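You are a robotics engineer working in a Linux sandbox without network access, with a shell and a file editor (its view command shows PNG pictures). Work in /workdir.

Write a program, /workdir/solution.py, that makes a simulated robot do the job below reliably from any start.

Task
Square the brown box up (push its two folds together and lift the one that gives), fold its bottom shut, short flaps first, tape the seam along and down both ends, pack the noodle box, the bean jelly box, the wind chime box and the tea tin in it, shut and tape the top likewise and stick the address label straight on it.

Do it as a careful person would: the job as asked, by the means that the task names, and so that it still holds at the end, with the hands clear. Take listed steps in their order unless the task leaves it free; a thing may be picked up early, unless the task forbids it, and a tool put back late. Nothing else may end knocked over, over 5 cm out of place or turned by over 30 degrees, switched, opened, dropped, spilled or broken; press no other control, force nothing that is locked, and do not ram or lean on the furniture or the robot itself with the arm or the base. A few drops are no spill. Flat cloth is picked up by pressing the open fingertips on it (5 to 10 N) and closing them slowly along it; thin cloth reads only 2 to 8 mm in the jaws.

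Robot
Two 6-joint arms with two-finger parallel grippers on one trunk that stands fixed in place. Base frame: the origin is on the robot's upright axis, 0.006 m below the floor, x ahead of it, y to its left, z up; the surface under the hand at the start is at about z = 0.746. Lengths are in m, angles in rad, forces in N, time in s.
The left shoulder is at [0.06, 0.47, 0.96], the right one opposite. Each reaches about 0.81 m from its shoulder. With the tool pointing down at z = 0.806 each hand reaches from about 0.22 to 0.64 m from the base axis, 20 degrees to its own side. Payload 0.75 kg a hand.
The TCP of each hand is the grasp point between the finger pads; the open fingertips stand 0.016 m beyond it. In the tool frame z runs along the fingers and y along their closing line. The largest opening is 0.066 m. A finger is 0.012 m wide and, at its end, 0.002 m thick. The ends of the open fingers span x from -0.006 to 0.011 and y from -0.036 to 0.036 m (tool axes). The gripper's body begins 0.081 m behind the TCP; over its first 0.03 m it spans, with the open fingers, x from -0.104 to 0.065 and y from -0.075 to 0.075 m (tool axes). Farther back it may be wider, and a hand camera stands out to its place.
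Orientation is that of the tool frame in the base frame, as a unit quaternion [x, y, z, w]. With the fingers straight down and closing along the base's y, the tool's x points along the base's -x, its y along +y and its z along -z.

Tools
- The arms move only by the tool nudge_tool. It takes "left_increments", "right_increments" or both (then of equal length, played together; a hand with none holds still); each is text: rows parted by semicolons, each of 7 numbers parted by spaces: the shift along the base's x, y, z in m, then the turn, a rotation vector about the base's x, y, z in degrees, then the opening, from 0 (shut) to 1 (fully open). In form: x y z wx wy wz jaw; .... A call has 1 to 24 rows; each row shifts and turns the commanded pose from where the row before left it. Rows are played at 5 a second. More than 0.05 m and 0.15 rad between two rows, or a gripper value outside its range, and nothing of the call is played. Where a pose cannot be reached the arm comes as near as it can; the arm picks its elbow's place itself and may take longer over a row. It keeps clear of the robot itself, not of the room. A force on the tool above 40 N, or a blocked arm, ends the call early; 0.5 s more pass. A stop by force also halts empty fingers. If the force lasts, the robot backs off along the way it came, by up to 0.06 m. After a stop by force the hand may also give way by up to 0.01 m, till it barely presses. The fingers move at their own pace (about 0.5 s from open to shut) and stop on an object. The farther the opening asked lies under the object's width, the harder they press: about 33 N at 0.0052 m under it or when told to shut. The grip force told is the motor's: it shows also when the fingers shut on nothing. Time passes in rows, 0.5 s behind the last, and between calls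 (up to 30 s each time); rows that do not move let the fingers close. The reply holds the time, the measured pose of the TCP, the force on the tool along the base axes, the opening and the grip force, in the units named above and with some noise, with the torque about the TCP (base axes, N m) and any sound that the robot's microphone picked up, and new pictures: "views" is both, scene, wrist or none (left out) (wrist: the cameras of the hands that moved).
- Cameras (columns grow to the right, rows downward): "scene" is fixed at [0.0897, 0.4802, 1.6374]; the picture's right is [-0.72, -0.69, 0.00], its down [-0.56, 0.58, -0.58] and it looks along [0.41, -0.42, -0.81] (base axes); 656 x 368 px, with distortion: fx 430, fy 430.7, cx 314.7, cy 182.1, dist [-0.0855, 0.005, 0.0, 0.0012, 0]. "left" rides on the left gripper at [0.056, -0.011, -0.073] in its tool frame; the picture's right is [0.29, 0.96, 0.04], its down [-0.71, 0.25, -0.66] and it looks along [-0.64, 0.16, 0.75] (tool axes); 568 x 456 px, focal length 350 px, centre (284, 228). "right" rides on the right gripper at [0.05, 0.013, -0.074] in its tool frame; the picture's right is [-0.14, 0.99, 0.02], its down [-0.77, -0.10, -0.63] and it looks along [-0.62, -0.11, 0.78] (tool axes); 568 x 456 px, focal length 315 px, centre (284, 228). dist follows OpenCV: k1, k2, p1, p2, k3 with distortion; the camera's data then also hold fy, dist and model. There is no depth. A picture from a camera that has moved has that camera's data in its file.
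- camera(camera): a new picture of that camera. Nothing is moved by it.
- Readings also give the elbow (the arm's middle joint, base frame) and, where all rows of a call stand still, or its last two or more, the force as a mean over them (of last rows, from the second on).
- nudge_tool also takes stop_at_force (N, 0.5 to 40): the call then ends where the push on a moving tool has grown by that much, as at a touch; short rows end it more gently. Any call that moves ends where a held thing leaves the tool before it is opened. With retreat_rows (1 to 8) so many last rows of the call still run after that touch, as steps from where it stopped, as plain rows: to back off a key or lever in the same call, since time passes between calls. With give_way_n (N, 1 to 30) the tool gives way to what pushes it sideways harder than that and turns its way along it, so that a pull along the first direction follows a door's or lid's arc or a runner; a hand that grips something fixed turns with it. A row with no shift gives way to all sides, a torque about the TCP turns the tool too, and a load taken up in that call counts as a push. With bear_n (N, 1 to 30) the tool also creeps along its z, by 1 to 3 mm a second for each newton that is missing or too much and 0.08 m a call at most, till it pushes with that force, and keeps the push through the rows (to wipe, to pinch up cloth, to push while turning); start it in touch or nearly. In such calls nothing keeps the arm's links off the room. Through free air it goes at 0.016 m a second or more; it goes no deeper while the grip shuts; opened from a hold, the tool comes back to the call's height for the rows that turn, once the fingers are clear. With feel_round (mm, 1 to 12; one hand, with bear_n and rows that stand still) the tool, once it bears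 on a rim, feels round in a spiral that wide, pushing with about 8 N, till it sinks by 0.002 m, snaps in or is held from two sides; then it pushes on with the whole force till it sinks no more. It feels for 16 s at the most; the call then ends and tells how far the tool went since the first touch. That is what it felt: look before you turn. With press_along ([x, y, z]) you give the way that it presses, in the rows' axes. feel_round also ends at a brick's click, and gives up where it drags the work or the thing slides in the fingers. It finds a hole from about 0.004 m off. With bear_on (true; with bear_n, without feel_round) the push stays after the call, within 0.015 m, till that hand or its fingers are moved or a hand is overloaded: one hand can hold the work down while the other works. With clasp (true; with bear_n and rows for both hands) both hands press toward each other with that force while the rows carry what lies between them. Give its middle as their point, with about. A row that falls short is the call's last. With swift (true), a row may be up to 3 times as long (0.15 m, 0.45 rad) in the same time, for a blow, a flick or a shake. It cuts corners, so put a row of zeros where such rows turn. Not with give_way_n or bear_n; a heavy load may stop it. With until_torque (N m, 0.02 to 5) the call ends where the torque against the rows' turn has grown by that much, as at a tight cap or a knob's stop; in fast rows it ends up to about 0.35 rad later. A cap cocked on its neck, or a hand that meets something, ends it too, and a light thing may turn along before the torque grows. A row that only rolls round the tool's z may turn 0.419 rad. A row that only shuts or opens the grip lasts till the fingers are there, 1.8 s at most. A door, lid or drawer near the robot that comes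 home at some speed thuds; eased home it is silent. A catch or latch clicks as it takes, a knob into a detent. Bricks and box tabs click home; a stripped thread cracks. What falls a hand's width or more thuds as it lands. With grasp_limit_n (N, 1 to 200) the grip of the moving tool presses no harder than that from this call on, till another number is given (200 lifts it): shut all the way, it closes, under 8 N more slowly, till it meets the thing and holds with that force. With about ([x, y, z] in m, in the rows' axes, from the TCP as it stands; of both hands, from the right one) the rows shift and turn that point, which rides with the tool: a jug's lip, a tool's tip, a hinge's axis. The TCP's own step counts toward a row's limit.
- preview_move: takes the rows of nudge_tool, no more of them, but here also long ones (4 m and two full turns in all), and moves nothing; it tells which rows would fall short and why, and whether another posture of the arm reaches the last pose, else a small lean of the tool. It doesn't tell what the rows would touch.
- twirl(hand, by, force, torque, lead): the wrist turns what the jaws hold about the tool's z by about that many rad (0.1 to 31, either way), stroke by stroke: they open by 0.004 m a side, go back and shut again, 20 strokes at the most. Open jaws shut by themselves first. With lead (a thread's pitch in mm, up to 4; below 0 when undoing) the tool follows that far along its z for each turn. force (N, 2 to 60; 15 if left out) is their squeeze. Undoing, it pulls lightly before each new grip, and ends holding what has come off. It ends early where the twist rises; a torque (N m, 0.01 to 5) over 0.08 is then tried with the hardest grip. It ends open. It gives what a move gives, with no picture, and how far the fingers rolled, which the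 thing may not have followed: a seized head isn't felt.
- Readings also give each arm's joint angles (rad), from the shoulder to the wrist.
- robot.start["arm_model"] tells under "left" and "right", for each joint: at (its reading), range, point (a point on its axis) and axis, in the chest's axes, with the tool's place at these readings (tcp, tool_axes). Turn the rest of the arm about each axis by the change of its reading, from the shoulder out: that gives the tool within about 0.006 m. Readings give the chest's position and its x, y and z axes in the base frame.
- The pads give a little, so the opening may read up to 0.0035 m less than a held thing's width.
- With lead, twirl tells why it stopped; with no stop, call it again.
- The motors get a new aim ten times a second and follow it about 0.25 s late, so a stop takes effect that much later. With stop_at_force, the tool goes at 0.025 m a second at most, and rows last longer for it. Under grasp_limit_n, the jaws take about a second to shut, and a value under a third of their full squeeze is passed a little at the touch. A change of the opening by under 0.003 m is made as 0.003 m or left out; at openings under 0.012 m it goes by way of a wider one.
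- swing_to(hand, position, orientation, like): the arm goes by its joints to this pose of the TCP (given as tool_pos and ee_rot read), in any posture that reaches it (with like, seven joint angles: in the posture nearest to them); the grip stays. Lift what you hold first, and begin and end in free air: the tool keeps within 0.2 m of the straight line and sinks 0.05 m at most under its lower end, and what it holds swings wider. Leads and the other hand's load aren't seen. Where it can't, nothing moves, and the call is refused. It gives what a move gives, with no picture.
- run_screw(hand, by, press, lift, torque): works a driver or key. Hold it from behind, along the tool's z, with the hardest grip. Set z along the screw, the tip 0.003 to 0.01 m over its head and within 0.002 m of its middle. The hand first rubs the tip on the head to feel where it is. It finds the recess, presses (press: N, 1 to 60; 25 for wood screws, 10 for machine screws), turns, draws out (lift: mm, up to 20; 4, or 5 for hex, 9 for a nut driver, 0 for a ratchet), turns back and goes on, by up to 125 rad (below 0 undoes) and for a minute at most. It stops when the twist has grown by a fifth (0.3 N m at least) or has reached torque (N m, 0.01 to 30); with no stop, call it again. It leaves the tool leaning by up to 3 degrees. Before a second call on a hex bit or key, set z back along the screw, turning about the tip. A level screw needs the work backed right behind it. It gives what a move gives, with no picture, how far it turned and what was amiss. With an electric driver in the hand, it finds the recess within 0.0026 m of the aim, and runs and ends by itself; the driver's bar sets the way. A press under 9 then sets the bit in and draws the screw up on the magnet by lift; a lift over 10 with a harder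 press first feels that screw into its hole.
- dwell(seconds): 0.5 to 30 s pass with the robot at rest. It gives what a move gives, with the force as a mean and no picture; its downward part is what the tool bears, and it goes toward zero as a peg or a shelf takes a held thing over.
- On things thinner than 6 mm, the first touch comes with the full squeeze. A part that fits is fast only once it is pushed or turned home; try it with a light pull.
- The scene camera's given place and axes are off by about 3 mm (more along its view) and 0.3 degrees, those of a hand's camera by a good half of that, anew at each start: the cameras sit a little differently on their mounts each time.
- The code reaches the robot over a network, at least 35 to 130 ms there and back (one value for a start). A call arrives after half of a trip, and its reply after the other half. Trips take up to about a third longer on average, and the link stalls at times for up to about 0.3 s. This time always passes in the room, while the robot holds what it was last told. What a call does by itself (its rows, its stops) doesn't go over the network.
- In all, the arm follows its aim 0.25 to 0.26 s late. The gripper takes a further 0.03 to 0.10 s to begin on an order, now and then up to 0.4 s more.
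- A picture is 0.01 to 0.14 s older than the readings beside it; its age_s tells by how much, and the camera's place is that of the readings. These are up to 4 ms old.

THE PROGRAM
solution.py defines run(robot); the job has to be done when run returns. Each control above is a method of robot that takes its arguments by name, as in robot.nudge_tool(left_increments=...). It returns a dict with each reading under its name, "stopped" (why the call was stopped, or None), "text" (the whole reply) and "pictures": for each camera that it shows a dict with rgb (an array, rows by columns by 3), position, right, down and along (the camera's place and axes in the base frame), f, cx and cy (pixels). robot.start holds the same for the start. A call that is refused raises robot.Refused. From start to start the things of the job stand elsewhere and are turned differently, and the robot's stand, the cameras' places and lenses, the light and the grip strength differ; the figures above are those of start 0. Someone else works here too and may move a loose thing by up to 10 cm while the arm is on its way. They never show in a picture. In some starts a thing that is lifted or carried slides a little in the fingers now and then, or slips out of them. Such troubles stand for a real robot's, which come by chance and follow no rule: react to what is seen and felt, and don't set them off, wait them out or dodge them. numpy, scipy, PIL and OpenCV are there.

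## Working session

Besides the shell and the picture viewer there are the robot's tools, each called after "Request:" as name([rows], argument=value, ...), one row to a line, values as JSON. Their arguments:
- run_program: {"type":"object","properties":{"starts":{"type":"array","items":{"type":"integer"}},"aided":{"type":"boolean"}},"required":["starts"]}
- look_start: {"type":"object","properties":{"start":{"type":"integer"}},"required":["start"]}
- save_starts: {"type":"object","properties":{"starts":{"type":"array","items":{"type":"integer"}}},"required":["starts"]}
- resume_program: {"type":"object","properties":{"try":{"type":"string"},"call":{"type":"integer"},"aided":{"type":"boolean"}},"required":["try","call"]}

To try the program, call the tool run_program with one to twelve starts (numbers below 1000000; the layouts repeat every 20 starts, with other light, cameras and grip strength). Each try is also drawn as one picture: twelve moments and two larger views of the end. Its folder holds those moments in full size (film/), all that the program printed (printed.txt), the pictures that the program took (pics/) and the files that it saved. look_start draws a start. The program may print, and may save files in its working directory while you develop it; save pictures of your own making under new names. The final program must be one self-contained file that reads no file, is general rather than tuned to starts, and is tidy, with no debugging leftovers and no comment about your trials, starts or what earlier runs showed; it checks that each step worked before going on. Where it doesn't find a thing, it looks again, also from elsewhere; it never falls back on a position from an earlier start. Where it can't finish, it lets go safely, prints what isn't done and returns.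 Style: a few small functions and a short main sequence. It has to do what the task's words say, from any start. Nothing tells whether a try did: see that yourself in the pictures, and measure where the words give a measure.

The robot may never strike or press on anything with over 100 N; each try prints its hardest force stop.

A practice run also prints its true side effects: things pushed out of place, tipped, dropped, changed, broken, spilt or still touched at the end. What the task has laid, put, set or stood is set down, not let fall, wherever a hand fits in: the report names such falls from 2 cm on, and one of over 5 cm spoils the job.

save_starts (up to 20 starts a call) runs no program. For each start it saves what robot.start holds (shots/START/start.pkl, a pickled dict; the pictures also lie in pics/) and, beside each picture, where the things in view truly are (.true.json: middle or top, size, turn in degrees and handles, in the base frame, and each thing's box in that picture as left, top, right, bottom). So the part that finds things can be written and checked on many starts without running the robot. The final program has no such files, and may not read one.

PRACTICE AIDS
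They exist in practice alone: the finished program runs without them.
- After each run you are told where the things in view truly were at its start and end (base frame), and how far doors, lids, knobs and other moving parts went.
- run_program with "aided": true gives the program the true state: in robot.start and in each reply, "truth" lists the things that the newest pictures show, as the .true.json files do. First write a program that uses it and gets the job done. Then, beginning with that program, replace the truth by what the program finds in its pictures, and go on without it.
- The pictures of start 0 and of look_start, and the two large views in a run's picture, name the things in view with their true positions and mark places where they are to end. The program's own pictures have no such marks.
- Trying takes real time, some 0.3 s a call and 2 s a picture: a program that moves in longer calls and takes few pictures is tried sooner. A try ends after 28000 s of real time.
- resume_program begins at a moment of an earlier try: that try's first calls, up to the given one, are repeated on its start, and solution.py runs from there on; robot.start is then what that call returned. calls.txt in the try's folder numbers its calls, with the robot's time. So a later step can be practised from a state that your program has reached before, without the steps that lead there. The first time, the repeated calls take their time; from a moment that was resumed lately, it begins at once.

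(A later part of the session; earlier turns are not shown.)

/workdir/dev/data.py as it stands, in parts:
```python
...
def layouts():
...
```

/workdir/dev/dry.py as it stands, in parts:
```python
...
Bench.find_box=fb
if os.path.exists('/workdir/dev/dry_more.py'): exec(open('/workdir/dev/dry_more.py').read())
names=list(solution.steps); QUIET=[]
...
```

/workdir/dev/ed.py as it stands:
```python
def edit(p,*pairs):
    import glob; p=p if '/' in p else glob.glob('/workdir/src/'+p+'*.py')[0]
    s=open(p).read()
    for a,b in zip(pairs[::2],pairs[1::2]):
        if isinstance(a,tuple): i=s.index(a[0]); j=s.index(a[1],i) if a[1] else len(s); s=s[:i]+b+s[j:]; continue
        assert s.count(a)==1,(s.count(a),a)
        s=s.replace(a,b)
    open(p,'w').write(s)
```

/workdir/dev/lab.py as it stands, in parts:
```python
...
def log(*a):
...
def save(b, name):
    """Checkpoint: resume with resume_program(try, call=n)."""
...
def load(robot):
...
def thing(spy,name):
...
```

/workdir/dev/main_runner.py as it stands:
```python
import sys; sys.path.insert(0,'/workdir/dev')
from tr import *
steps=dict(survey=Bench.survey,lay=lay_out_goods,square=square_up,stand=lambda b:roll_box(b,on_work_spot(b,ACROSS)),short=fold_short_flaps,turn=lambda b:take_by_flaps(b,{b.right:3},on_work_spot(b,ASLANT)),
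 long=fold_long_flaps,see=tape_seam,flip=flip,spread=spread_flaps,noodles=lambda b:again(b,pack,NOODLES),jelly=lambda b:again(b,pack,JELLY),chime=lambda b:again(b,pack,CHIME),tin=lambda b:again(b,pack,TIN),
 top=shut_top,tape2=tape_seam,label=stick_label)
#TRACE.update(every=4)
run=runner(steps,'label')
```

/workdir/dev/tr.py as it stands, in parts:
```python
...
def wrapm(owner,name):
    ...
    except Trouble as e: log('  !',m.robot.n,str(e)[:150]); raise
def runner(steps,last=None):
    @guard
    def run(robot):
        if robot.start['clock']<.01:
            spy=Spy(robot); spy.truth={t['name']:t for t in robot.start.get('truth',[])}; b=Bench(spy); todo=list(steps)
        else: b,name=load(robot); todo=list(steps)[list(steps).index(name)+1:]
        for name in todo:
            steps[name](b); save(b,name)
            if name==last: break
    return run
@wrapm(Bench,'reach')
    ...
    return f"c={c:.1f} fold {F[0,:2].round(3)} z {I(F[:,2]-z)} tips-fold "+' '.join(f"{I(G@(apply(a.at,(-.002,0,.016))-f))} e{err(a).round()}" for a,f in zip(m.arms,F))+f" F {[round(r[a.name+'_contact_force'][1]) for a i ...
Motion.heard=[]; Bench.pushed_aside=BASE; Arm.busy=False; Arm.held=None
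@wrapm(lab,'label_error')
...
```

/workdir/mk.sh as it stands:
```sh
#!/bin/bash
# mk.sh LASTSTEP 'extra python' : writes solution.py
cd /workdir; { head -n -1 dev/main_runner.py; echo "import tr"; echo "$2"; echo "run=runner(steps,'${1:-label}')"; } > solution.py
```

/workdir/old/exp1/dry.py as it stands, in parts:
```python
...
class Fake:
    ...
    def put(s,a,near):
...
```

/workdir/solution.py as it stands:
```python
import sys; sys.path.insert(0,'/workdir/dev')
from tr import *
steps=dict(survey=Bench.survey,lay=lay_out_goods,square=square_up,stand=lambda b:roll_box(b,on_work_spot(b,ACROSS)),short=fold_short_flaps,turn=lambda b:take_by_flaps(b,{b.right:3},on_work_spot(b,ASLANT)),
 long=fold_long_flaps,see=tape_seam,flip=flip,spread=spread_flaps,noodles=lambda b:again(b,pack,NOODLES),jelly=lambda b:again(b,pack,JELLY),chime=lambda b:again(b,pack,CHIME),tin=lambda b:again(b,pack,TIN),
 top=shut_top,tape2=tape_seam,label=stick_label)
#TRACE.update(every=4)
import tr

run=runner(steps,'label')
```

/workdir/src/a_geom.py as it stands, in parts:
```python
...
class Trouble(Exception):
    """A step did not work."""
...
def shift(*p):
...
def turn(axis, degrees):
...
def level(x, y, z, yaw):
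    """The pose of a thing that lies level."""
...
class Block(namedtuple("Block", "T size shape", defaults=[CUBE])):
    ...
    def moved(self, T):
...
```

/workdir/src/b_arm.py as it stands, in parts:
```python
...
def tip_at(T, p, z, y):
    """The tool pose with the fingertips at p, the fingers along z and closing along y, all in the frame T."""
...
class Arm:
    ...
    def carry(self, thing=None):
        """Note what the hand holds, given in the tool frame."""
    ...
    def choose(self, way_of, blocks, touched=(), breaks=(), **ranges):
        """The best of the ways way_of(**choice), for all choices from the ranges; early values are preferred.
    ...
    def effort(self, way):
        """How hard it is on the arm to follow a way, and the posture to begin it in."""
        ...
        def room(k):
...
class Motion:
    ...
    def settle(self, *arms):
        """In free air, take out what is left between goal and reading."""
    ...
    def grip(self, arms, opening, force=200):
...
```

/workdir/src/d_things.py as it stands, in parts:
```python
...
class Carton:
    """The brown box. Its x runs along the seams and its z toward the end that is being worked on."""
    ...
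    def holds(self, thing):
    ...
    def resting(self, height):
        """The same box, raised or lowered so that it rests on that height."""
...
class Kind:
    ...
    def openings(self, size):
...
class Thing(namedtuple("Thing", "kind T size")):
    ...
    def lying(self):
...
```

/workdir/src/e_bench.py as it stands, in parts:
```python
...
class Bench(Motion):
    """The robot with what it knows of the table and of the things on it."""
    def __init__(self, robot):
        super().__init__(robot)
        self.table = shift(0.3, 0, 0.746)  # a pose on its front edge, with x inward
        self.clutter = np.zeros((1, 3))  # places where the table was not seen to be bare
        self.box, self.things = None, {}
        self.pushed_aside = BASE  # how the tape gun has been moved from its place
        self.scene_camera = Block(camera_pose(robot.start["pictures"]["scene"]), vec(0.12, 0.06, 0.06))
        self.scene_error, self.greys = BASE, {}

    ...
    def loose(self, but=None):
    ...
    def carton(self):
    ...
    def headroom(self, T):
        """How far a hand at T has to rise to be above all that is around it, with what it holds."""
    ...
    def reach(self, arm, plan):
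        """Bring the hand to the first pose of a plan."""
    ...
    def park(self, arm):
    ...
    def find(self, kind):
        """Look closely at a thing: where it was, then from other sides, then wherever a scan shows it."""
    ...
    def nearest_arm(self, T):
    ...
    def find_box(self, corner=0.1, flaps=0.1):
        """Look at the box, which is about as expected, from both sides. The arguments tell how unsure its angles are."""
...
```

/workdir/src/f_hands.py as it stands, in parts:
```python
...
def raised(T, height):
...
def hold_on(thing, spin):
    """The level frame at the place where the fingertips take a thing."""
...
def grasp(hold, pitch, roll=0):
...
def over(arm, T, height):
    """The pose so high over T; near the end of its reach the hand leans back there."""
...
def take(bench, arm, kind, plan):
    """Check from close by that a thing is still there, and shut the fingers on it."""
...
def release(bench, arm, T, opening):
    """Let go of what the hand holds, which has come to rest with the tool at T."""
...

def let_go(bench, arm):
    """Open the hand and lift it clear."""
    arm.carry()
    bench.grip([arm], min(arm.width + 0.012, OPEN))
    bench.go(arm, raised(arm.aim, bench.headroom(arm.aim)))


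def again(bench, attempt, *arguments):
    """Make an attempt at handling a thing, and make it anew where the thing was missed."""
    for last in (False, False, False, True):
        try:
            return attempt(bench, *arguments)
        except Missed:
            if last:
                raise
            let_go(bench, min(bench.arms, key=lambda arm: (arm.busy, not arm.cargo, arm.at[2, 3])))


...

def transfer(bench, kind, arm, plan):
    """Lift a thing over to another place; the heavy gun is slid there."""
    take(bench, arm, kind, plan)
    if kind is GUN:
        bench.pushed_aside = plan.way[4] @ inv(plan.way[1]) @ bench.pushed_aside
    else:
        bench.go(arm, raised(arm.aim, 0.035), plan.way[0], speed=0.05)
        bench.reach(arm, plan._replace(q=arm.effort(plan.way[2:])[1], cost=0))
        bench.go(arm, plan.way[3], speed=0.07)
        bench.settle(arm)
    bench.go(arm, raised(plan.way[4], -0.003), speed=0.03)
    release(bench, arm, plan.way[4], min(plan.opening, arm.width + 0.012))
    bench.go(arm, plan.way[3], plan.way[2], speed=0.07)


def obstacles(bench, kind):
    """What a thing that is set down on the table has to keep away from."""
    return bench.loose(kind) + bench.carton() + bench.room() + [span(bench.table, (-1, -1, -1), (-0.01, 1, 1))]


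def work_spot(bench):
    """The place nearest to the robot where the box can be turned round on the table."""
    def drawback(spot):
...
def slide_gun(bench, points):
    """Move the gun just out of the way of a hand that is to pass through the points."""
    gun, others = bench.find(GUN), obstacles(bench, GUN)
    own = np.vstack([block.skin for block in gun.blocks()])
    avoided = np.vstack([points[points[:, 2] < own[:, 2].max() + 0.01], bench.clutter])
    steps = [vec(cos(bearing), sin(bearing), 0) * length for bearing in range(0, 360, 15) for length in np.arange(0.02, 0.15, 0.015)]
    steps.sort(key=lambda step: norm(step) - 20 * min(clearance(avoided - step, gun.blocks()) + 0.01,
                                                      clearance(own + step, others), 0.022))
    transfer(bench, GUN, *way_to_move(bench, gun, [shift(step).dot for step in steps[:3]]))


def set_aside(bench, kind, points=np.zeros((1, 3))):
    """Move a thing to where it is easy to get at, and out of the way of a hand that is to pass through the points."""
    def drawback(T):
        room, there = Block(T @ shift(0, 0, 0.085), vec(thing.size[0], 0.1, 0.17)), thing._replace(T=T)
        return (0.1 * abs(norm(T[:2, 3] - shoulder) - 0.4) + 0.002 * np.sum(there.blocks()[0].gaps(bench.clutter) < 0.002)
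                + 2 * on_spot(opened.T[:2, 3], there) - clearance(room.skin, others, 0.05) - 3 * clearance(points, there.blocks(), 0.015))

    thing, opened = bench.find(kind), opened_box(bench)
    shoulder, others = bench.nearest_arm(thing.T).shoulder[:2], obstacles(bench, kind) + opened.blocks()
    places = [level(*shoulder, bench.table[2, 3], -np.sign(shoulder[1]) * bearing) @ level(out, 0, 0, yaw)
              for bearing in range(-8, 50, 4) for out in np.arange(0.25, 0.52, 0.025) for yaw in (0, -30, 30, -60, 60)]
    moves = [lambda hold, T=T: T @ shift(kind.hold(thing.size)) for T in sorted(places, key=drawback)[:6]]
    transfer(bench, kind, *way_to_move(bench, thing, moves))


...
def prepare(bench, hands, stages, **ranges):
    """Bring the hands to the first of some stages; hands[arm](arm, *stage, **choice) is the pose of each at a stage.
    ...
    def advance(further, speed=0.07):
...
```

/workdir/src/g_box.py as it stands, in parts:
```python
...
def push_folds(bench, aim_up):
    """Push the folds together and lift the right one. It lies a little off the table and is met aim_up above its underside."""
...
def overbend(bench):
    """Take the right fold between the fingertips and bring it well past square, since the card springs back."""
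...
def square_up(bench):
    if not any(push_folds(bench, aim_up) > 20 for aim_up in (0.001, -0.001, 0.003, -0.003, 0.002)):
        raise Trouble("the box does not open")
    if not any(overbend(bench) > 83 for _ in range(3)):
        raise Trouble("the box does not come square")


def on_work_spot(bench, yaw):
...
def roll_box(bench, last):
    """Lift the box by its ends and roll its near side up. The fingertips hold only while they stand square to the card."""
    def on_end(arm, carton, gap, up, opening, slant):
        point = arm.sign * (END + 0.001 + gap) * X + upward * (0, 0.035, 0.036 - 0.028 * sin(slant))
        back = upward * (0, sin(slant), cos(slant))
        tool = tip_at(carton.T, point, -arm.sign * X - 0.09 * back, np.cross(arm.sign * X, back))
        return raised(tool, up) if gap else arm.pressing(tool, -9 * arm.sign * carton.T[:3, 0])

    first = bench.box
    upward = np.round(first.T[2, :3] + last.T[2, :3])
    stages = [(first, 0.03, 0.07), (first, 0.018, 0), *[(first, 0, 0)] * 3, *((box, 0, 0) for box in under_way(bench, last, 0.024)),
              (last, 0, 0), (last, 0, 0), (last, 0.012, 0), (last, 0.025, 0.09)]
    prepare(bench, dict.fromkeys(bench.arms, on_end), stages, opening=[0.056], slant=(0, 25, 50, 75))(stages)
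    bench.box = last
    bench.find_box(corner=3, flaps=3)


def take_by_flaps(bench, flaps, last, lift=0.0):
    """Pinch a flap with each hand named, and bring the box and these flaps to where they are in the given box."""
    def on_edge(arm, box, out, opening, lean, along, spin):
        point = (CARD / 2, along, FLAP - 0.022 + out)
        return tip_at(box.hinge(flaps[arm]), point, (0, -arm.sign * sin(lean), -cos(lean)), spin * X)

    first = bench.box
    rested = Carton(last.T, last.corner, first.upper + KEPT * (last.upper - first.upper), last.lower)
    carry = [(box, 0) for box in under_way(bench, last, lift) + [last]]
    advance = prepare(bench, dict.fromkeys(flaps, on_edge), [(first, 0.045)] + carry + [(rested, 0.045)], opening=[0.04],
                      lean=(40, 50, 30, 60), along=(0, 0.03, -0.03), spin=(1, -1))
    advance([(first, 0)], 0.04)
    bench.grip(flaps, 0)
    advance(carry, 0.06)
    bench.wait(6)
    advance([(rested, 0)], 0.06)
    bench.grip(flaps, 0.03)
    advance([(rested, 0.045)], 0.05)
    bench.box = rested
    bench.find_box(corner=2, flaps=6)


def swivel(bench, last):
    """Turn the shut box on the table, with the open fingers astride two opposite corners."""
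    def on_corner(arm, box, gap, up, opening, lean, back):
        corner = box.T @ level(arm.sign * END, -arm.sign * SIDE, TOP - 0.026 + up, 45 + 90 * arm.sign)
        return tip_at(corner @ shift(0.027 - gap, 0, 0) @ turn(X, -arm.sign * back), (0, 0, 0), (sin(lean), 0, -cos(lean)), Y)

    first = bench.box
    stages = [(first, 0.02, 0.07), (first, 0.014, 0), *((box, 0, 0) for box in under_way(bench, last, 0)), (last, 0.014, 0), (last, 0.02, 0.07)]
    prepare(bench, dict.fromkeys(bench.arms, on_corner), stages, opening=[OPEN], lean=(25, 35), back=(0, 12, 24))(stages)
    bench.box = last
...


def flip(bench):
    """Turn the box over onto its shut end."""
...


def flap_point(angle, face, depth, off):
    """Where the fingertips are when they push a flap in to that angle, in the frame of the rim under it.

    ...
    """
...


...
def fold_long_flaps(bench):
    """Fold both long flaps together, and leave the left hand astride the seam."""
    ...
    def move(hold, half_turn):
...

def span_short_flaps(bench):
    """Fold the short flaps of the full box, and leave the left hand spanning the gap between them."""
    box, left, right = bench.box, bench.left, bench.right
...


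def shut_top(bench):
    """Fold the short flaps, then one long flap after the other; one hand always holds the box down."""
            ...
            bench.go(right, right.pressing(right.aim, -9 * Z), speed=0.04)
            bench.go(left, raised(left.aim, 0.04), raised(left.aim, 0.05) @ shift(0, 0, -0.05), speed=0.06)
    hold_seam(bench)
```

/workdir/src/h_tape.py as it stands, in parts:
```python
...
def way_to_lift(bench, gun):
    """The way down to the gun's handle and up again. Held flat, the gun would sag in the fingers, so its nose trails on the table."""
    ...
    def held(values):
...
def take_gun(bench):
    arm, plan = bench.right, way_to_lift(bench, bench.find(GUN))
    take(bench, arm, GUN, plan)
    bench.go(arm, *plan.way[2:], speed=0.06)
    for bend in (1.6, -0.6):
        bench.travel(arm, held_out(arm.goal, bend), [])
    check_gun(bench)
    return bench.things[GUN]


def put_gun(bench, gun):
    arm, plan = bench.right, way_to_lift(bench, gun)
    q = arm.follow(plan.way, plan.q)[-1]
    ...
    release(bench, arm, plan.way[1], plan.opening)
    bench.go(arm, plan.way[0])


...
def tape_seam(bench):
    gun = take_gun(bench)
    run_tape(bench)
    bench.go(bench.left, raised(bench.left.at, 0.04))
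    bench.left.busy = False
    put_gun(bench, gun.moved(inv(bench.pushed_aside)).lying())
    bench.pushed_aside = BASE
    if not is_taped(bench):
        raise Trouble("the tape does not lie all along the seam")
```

```bash
cd /workdir && python3 - <<'E'
import sys; sys.path.insert(0,'dev')
from ed import edit
edit('f',('    places = [level(*shoulder','    moves = [lambda'),'''    places = [min((level(*shoulder, bench.table[2, 3], -np.sign(shoulder[1]) * bearing) @ level(out, 0, 0, yaw)
                   for bearing in range(-8, 50, 4) for yaw in (0, -30, 30, -60, 60)), key=drawback)
              for out in np.arange(0.25, 0.56, 0.025)]
''','sorted(places, key=drawback)[:6]','sorted(places, key=drawback)[:5]',
('def let_go','def again'),'''def let_go(bench, arm):
    """Open the hand and draw it back and up."""
    arm.carry()
    bench.grip([arm], min(arm.width + 0.012, OPEN))
    arm.busy, back = False, raised(arm.aim @ shift(0, 0, -0.04), 0.01)
    with suppress(Trouble):
        bench.go(arm, back, speed=0.06)
        bench.go(arm, over(arm, back, bench.headroom(back)))


''',
('def transfer','def obstacles'),'''def put(bench, arm, way, opening):
    """Bring what the hand holds down by a way of three poses, and leave it there."""
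    if arm.held.kind is not GUN:
        bench.reach(arm, Plan(0, arm.effort(way)[1], way, opening, None))
        bench.go(arm, way[1], speed=0.07)
        bench.settle(arm)
    bench.go(arm, raised(way[2], -0.003), speed=0.03)
    release(bench, arm, way[2], min(opening, arm.width + 0.012))
    bench.go(arm, way[1], way[0], speed=0.07)


def transfer(bench, kind, arm, plan):
    """Lift a thing over to another place; the heavy gun is slid there."""
    take(bench, arm, kind, plan)
    if kind is not GUN:
        bench.go(arm, raised(arm.aim, 0.035), plan.way[0], speed=0.05)
    put(bench, arm, plan.way[2:], plan.opening)


''',
'''    gun, others = bench.find(GUN), obstacles(bench, GUN)
''','''    gun, others = bench.find(GUN), obstacles(bench, GUN)
    bench.gun_place = bench.gun_place or gun
''')
edit('e','''        self.pushed_aside = BASE  # how the tape gun has been moved from its place
''','''        self.gun_place = None  # where the tape gun is to be put back, while it is away from there
''')
edit('h','''    take(bench, arm, GUN, plan)
''','''    take(bench, arm, GUN, plan)
    bench.gun_place = bench.gun_place or bench.things[GUN]
''','''    return bench.things[GUN]

''','\n','''def put_gun(bench, gun):
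    arm, plan = bench.right, way_to_lift(bench, gun)''','''def put_gun(bench):
    arm, plan = bench.right, way_to_lift(bench, bench.gun_place)''','''    bench.go(arm, plan.way[0])
''','''    bench.gun_place = None
    bench.go(arm, plan.way[0])
''','''    gun = take_gun(bench)
''','''    again(bench, take_gun)
''','''    put_gun(bench, gun.moved(inv(bench.pushed_aside)).lying())
    bench.pushed_aside = BASE
''','''    put_gun(bench)
''')
edit('g','''    first = bench.box
    upward =''','''    first = bench.box
    if first.T[2, :3] @ last.T[2, :3] > 0.9:
        return
    upward =''','''    prepare(bench, dict.fromkeys(bench.arms, on_end), stages, opening=[0.056], slant=(0, 25, 50, 75))(stages)
    bench.box = last
''','''    advance = prepare(bench, dict.fromkeys(bench.arms, on_end), stages, opening=[0.056], slant=(0, 25, 50, 75))
    bench.box = last
    advance(stages)
''','''    advance([(first, 0)], 0.04)
''','''    bench.box = rested
    advance([(first, 0)], 0.04)
''','''    bench.box = rested
    bench.find_box(corner=2, flaps=6)''','''    bench.find_box(corner=2, flaps=6)''',
'def swivel(bench, last):','def swivel(bench):',
'''    first = bench.box
    stages = [(first, 0.02, 0.07)''','''    first, last = bench.box, on_work_spot(bench, ACROSS + 5)
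    stages = [(first, 0.02, 0.07)''',
('def flip(bench)','def flap_point'),'''def stand_up(bench):
    roll_box(bench, on_work_spot(bench, ACROSS))


def turn_aslant(bench):
    take_by_flaps(bench, {bench.right: 3}, on_work_spot(bench, ASLANT))


def lay_on_side(bench):
    """Roll the box onto its side. From here on its open end counts as the upper one."""
    x, y = work_spot(bench)
    roll_box(bench, bench.box.at(level(x + 0.04, y, 0, ACROSS) @ turn(X, -90)).resting(bench.table[2, 3]))
    bench.box = Carton(bench.box.T @ turn(X, 180), 180 - bench.box.corner, lower=bench.box.upper)


def set_upright(bench):
    """Roll the box onto its shut end by its short flaps, and bend these outward."""
    upright = on_work_spot(bench, ACROSS)
    upright.upper[SHORT] = -70
    take_by_flaps(bench, {bench.left: 2, bench.right: 0}, upright, 0.015)


''','''    span_short_flaps(bench)
    for arm, k''','''    if box.upper[LONG].max() < 10:
        span_short_flaps(bench)
    for arm, k''','''            bench.go(left, raised(left.aim, 0.04)''','''        if arm is right and left.busy:
            bench.go(left, raised(left.aim, 0.04)''')
open('src/j_main.py','w').write('''# ---------------------------------------------------------------- the job

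def seal_bottom(bench):
    fold_long_flaps(bench)
    tape_seam(bench)


def seal_top(bench):
    shut_top(bench)
    tape_seam(bench)


def withdraw(bench):
    """Put back what the hands hold, and take them clear of the work."""
    for arm in bench.arms[::-1]:
        if arm.held and arm.width > 0.01:
            bench.go(arm, raised(arm.aim, 0.04), speed=0.05)
            if arm.held.kind is GUN:
                put_gun(bench)
            else:
                T = bench.things[arm.held.kind].T @ inv(arm.held.T)
                put(bench, arm, [over(arm, T, ABOVE), raised(T, 0.04), T], OPEN)
        let_go(bench, arm)
    for arm in bench.arms:
        with suppress(Trouble):
            bench.park(arm)


def find_box_anew(bench, likely):
    for box in likely:
        with suppress(Trouble):
            bench.box = box
            return bench.find_box(corner=12, flaps=8)
    raise Trouble("the box is not to be found")


def persist(bench, step):
    """Take a step. Where it does not work, let go, look at the box again and begin the step anew."""
    before = bench.box
    for last in (False, False, True):
        try:
            return step(bench)
        except Trouble:
            withdraw(bench)
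            if last:
                raise
            if before:
                find_box_anew(bench, [bench.box, before])


JOB = {
    "finding the things": [Bench.survey],
    "squaring the box up": [lay_out_goods, square_up],
    "folding and taping the bottom": [stand_up, fold_short_flaps, turn_aslant, seal_bottom],
    "turning the box over": [swivel, lay_on_side, set_upright, turn_aslant, spread_flaps],
    **{"packing the " + kind.name: [partial(pack, kind=kind)] for kind in GOODS},
    "shutting and taping the top": [seal_top],
    "sticking the label on": [stick_label],
}


def run(robot):
    bench, to_do = Bench(robot), list(JOB)
    try:
        while to_do:
            for step in JOB[to_do[0]]:
                persist(bench, step)
            to_do.pop(0)
        withdraw(bench)
    except Trouble as trouble:
        print(f"Stopped, because {trouble}. Not done: {', '.join(to_do) or 'nothing'}.")
''')
edit('g','''    if not any(push_folds(bench, aim_up) > 20''','''    if bench.box.corner < 20 and not any(push_folds(bench, aim_up) > 20''',
'''    if not any(overbend(bench) > 83''','''    if bench.box.corner < 83 and not any(overbend(bench) > 83''')
open('dev/main_runner.py','w').write('''import sys; sys.path.insert(0,'/workdir/dev')
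from tr import *
steps=dict(zip('survey lay square stand short turn bottom swivel side upright turn2 spread noodles jelly chime tin top label'.split(),sum(JOB.values(),[])))
run=runner(steps,'label')
''')
edit('dev/tr.py','''            steps[name](b); save(b,name)
''','''            persist(b,partial(logged,steps[name])) if PERSIST else steps[name](b)
            save(b,name)
''','''            if name==last: break
''','''            if name=='label': withdraw(b)
            if name==last: break
''','def runner(','''PERSIST=True
def logged(step,b):
    try: step(b)
    except Trouble as e: log('RETRY',b.robot.n,repr(e)[:100],'>'.join(f'{x.name}:{x.lineno}' for x in traceback.extract_tb(e.__traceback__) if '/src/' in x.filename)); raise
@wrapm(lab,'tape_seam')
def _(old,b):
    save(b,'shut2' if b.box.lower.min()>45 else 'shut1'); old(b)
def runner(''','''        else: b,name=load(robot); todo=list(steps)[list(steps).index(name)+1:]
''','''        else:
            b,name=load(robot); name=dict(long='shut1',see='bottom',flip='turn2').get(name,name)
            if name in('shut1','shut2'):
                lab.tape_seam(b); name='bottom' if name=='shut1' else 'top'; save(b,name)
                if name==last: return
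            todo=list(steps)[list(steps).index(name)+1:]
''','Bench.pushed_aside=BASE','Bench.gun_place=None')
open('dev/dry_more.py','a').write("tr.save=lambda b,n:None\n")
E
./mk.sh; python3 dev/dry.py lay:label 17 | cut -c1-900
```

```text
17 t=11 cpu=6 bring bean jell [0.64 0.08] | plan left 3.49 open=0.054 spin=180 pitc=38 roll=-12  (card 25@1 strain 1.05@1/5 d=0.578 q=[ 0.7  1.1  0.8 -0.5  0.6  1.1]; gap -4@1) | FAIL [lay] the left hand has no room or no reach @lay_out_goods>again>set_aside>transfer>take>reach
```

```bash
cd /workdir && ls shots/17/pics; python3 -c "
import sys; sys.path.insert(0,'dev')
import data
T=dict(data.layouts())[17]
for n in('bean jelly box','address label','label feeder','brown box','noodle box'): print(n,T[n]['centre'],T[n]['yaw'],T[n]['size'])
"; cp shots/17/pics/*scene.png tmp/a.png
```

```text
000_left.json
000_left.png
000_left.true.json
000_right.json
000_right.png
000_right.true.json
000_scene.json
000_scene.png
000_scene.true.json
bean jelly box [0.644, 0.081, 0.763] 93.0 [0.045, 0.128, 0.031]
address label [0.623, 0.207, 0.823] -97.0 [0.076, 0.114, 0.0]
label feeder [0.649, 0.204, 0.785] -97.0 [0.12, 0.118, 0.075]
brown box [0.391, 0.125, 0.749] -82.0 [0.23, 0.101, 0.004]
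noodle box [0.587, 0.335, 0.764] -83.0 [0.051, 0.174, 0.033]
```

View /workdir/tmp/a.png

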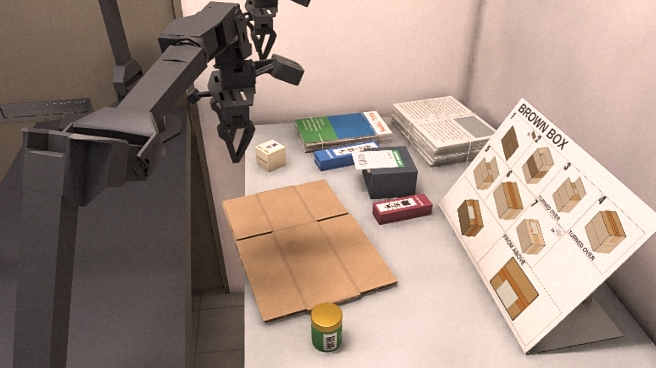

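```bash
cd /workdir && python3 - <<'E'
import sys; sys.path.insert(0,'dev')
from ed import edit
edit('f','''def grasp(hold, pitch, roll=0):
    return tip_at(hold @ turn(X, roll), (0, 0, 0),''','''def grasp(hold, pitch, roll=0, along=0):
    return tip_at(hold @ turn(X, roll), (along, 0, 0),''',
('    thing, (spin, pitch, roll) =','    bench.settle(arm)\n    seen'),'''    thing, (spin, pitch, roll, along) = bench.things[kind], (plan.choice.get(name, 0) for name in ("spin", "pitch", "roll", "along"))
    bench.go(arm, raised(grasp(hold_on(thing, spin), pitch, roll, along), 0.045))
''','T = grasp(hold_on(seen, spin), pitch, roll)','T = grasp(hold_on(seen, spin), pitch, roll, along)',
'squarely), pitch))))','squarely), pitch, 0, along))))',
'def way_of(opening, spin, pitch, roll, move):','def way_of(opening, spin, pitch, roll, along, move):',
'pitch, roll), grasp(move(hold_on(thing, spin)), pitch)','pitch, roll, along), grasp(move(hold_on(thing, spin)), pitch, 0, along)',
('    kind, arm = thing.kind, bench.nearest_arm(thing.T)','def put('),'''    def plan_for(along):
        return arm.choose(way_of, bench.room() + beside, bench.carton() + bench.loose() + [bench.top()], [2] * (kind is not GUN),
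                          opening=kind.openings(thing.size), spin=kind.spins, pitch=kind.pitches, roll=(0, 12, -12),
                          along=[along], move=moves)

    kind, arm = thing.kind, bench.nearest_arm(thing.T)
    beside = [block for block in bench.loose(kind) if not bench.box.holds(block)]
    plan = plan_for(0)
    if plan.cost > 1.3 and kind in (NOODLES, JELLY):
        plan = min(plan, plan_for(-0.033), key=lambda plan: plan.cost)
    return arm, plan


''')
E
python3 dev/dry.py lay:label 17 | cut -c1-1200
```

```text
17 t=11 cpu=9 bring bean jell [0.64 0.08] | plan left 2.84 open=0.054 spin=180 pitc=25 roll=-12 alon=-0.033  (card 30@0 strain 1.08@1/5 d=0.581 q=[ 0.7  1.1  0.8 -0.2  0.8  0.8]; gap -1@1) | FAIL [lay] the left hand has no room or no reach @lay_out_goods>again>set_aside>transfer>take>reach
```

```bash
cd /workdir && TAB=pitch MIN=2 python3 dev/dry.py lay:lay 17 | cut -c1-200 | tail -27
```

```text
0 inf
10 inf
-10 inf
20 inf
-20 inf
15 inf
25 inf
30 inf
-30 3.68 open=0.054 spin=0 pitc=-30 roll=12 alon=0  strain [0.6 1.2 0.2 0.2 0.2] gap [30, -4, 30, 30, 30] touch [30, -4, 30, 30, 30]
38 3.31 open=0.054 spin=180 pitc=38 roll=-12 alon=0  strain [0.5 1.  0.  0.  0. ] gap [30, -3, 30, 23, -2] touch [30, -3, 30, 23, -2]
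45 4.47 open=0.06 spin=180 pitc=45 roll=-12 alon=0  strain [0.5 0.9 0.  0.  0. ] gap [30, -4, 30, 11, -9] touch [30, -4, 30, 11, -9]
52 7.12 open=0.06 spin=180 pitc=52 roll=-12 alon=0  strain [0.4 0.8 0.  0.  0. ] gap [30, -4, 30, 2, -16] touch [30, -4, 30, 2, -16]
60 10.19 open=0.06 spin=180 pitc=60 roll=-12 alon=0  strain [0.4 0.9 0.  0.  0. ] gap [30, -1, 30, -7, -22] touch [30, -7, 30, -7, -22]
0 inf
10 inf
-10 inf
20 3.39 open=0.054 spin=180 pitc=20 roll=-12 alon=-0.033  strain [0.6 1.2 0.  0.  0. ] gap [30, -2, 30, 30, 13] touch [30, -2, 30, 30, 13]
-20 inf
15 inf
25 2.72 open=0.054 spin=180 pitc=25 roll=-12 alon=-0.033  strain [0.5 1.1 0.  0.  0. ] gap [30, -1, 30, 30, 5] touch [30, -1, 30, 30, 5]
30 2.74 open=0.06 spin=180 pitc=30 roll=-12 alon=-0.033  strain [0.4 0.9 0.  0.  0. ] gap [30, -2, 30, 30, -2] touch [30, -2, 30, 30, -2]
-30 inf
38 7.10 open=0.06 spin=180 pitc=38 roll=-12 alon=-0.033  strain [0.3 0.7 0.  0.  0. ] gap [30, 0, 30, 23, -16] touch [30, 0, 30, 23, -16]
45 10.72 open=0.06 spin=180 pitc=45 roll=-12 alon=-0.033  strain [0.3 0.6 0.  0.  0. ] gap [30, 2, 30, 10, -24] touch [30, 2, 30, 10, -24]
52 9.50 open=0.06 spin=180 pitc=52 roll=-12 alon=-0.033  strain [0.3 0.5 0.  0.  0. ] gap [30, 7, 30, -2, -21] touch [30, 0, 30, -2, -21]
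60 9.22 open=0.06 spin=180 pitc=60 roll=-12 alon=-0.033  strain [0.2 0.6 0.  0.  0. ] gap [30, 13, 30, -16, -15] touch [30, -7, 30, -16, -15]
17 t=11 cpu=15 bring bean jell [0.64 0.08] | plan left 2.84 open=0.054 spin=180 pitc=25 roll=-12 alon=-0.033  (card 30@0 strain 1.08@1/5 d=0.581 q=[ 0.7  1.1  0.8 -0.2  0.8  0.8]; gap -1@1) | FAIL [la
```

```bash
cd /workdir && python3 - <<'E'
import sys; sys.path.insert(0,'dev')
from ed import edit
edit('f','''                   for bearing in range(-8, 50, 4) for yaw in (0, -30, 30, -60, 60)), key=drawback)
              for out in np.arange(0.25, 0.56, 0.025)]
''','''                   for bearing in range(-8, 50, 4)), key=drawback)
              for out in np.arange(0.25, 0.56, 0.025) for yaw in (0, -30, 30, -60, 60)]
    places.sort(key=drawback)
''','for T in sorted(places, key=drawback)[:5]]','for T in places[:25] if drawback(T) < drawback(places[0]) + 0.03]')
E
python3 dev/dry.py lay:label 17 | cut -c1-1400
```

```text
17 t=857 cpu=79 [lay] | bring bean jell [0.64 0.08] | plan left 1.20 open=0.06 spin=180 pitc=38 roll=0 alon=-0.033  (card 25@1 strain 1.06@1/5 d=0.579 q=[ 0.8  1.1  0.8 -0.6  0.8  1.2]; gap 14@1) | to [0.38 0.49] | [square] | aside wind chim [0.38 0.36] | to [0.43 0.39] | aside tea tin [ 0.4  -0.22] | to [ 0.44 -0.33] | [bottom] | [chime] | plan left 0.94 open=0.066 spin=0 pitc=10 roll=0 alon=0  (card 9@4 strain 0.96@3/5 d=0.572 q=[ 0.9  0.9  0.9 -0.2  1.3  1.9]; gap 22@4) | [tin] | plan right 0.89 open=0.06 spin=0 pitc=25 roll=12 alon=0  (card 6@4 strain 0.65@3/5 d=0.549 q=[ 0.8  0.8  1.1  0.1  0.8 -0.2]; gap 15@4) | [top]
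```

```bash
cd /workdir && cat > st.sh <<'E'
#!/bin/bash
# status of each start in a run
cd /workdir; N=${1:-$(ls runs | tail -1 | cut -c1-3)}
for d in $(ls -dv runs/${N}_*); do echo "== $(basename $d) $(grep CKPT $d/log.txt | tail -1 | cut -d' ' -f2,4,5) $(grep -o 'heard.*' $d/log.txt | grep -o '[a-z]*' | grep -v 'heard\|rip' | sort | uniq -c | tr -s ' \n' ' ') !$(grep -c '^  !' $d/log.txt)"
grep -v '^  # \|^  > \[' $d/log.txt | grep -m${M:-2} -B${T:-2} '^RETRY\|^FAIL' | tr -s ' ' | sed 's/a move was cut short: //; s/(the readings are from after the stop)//; s/\[ /[/g' | cut -c1-${W:-230}; grep ^FAIL $d/log.txt | cut -c1-100; done
E
./mk.sh
```

```text
(no output)
```

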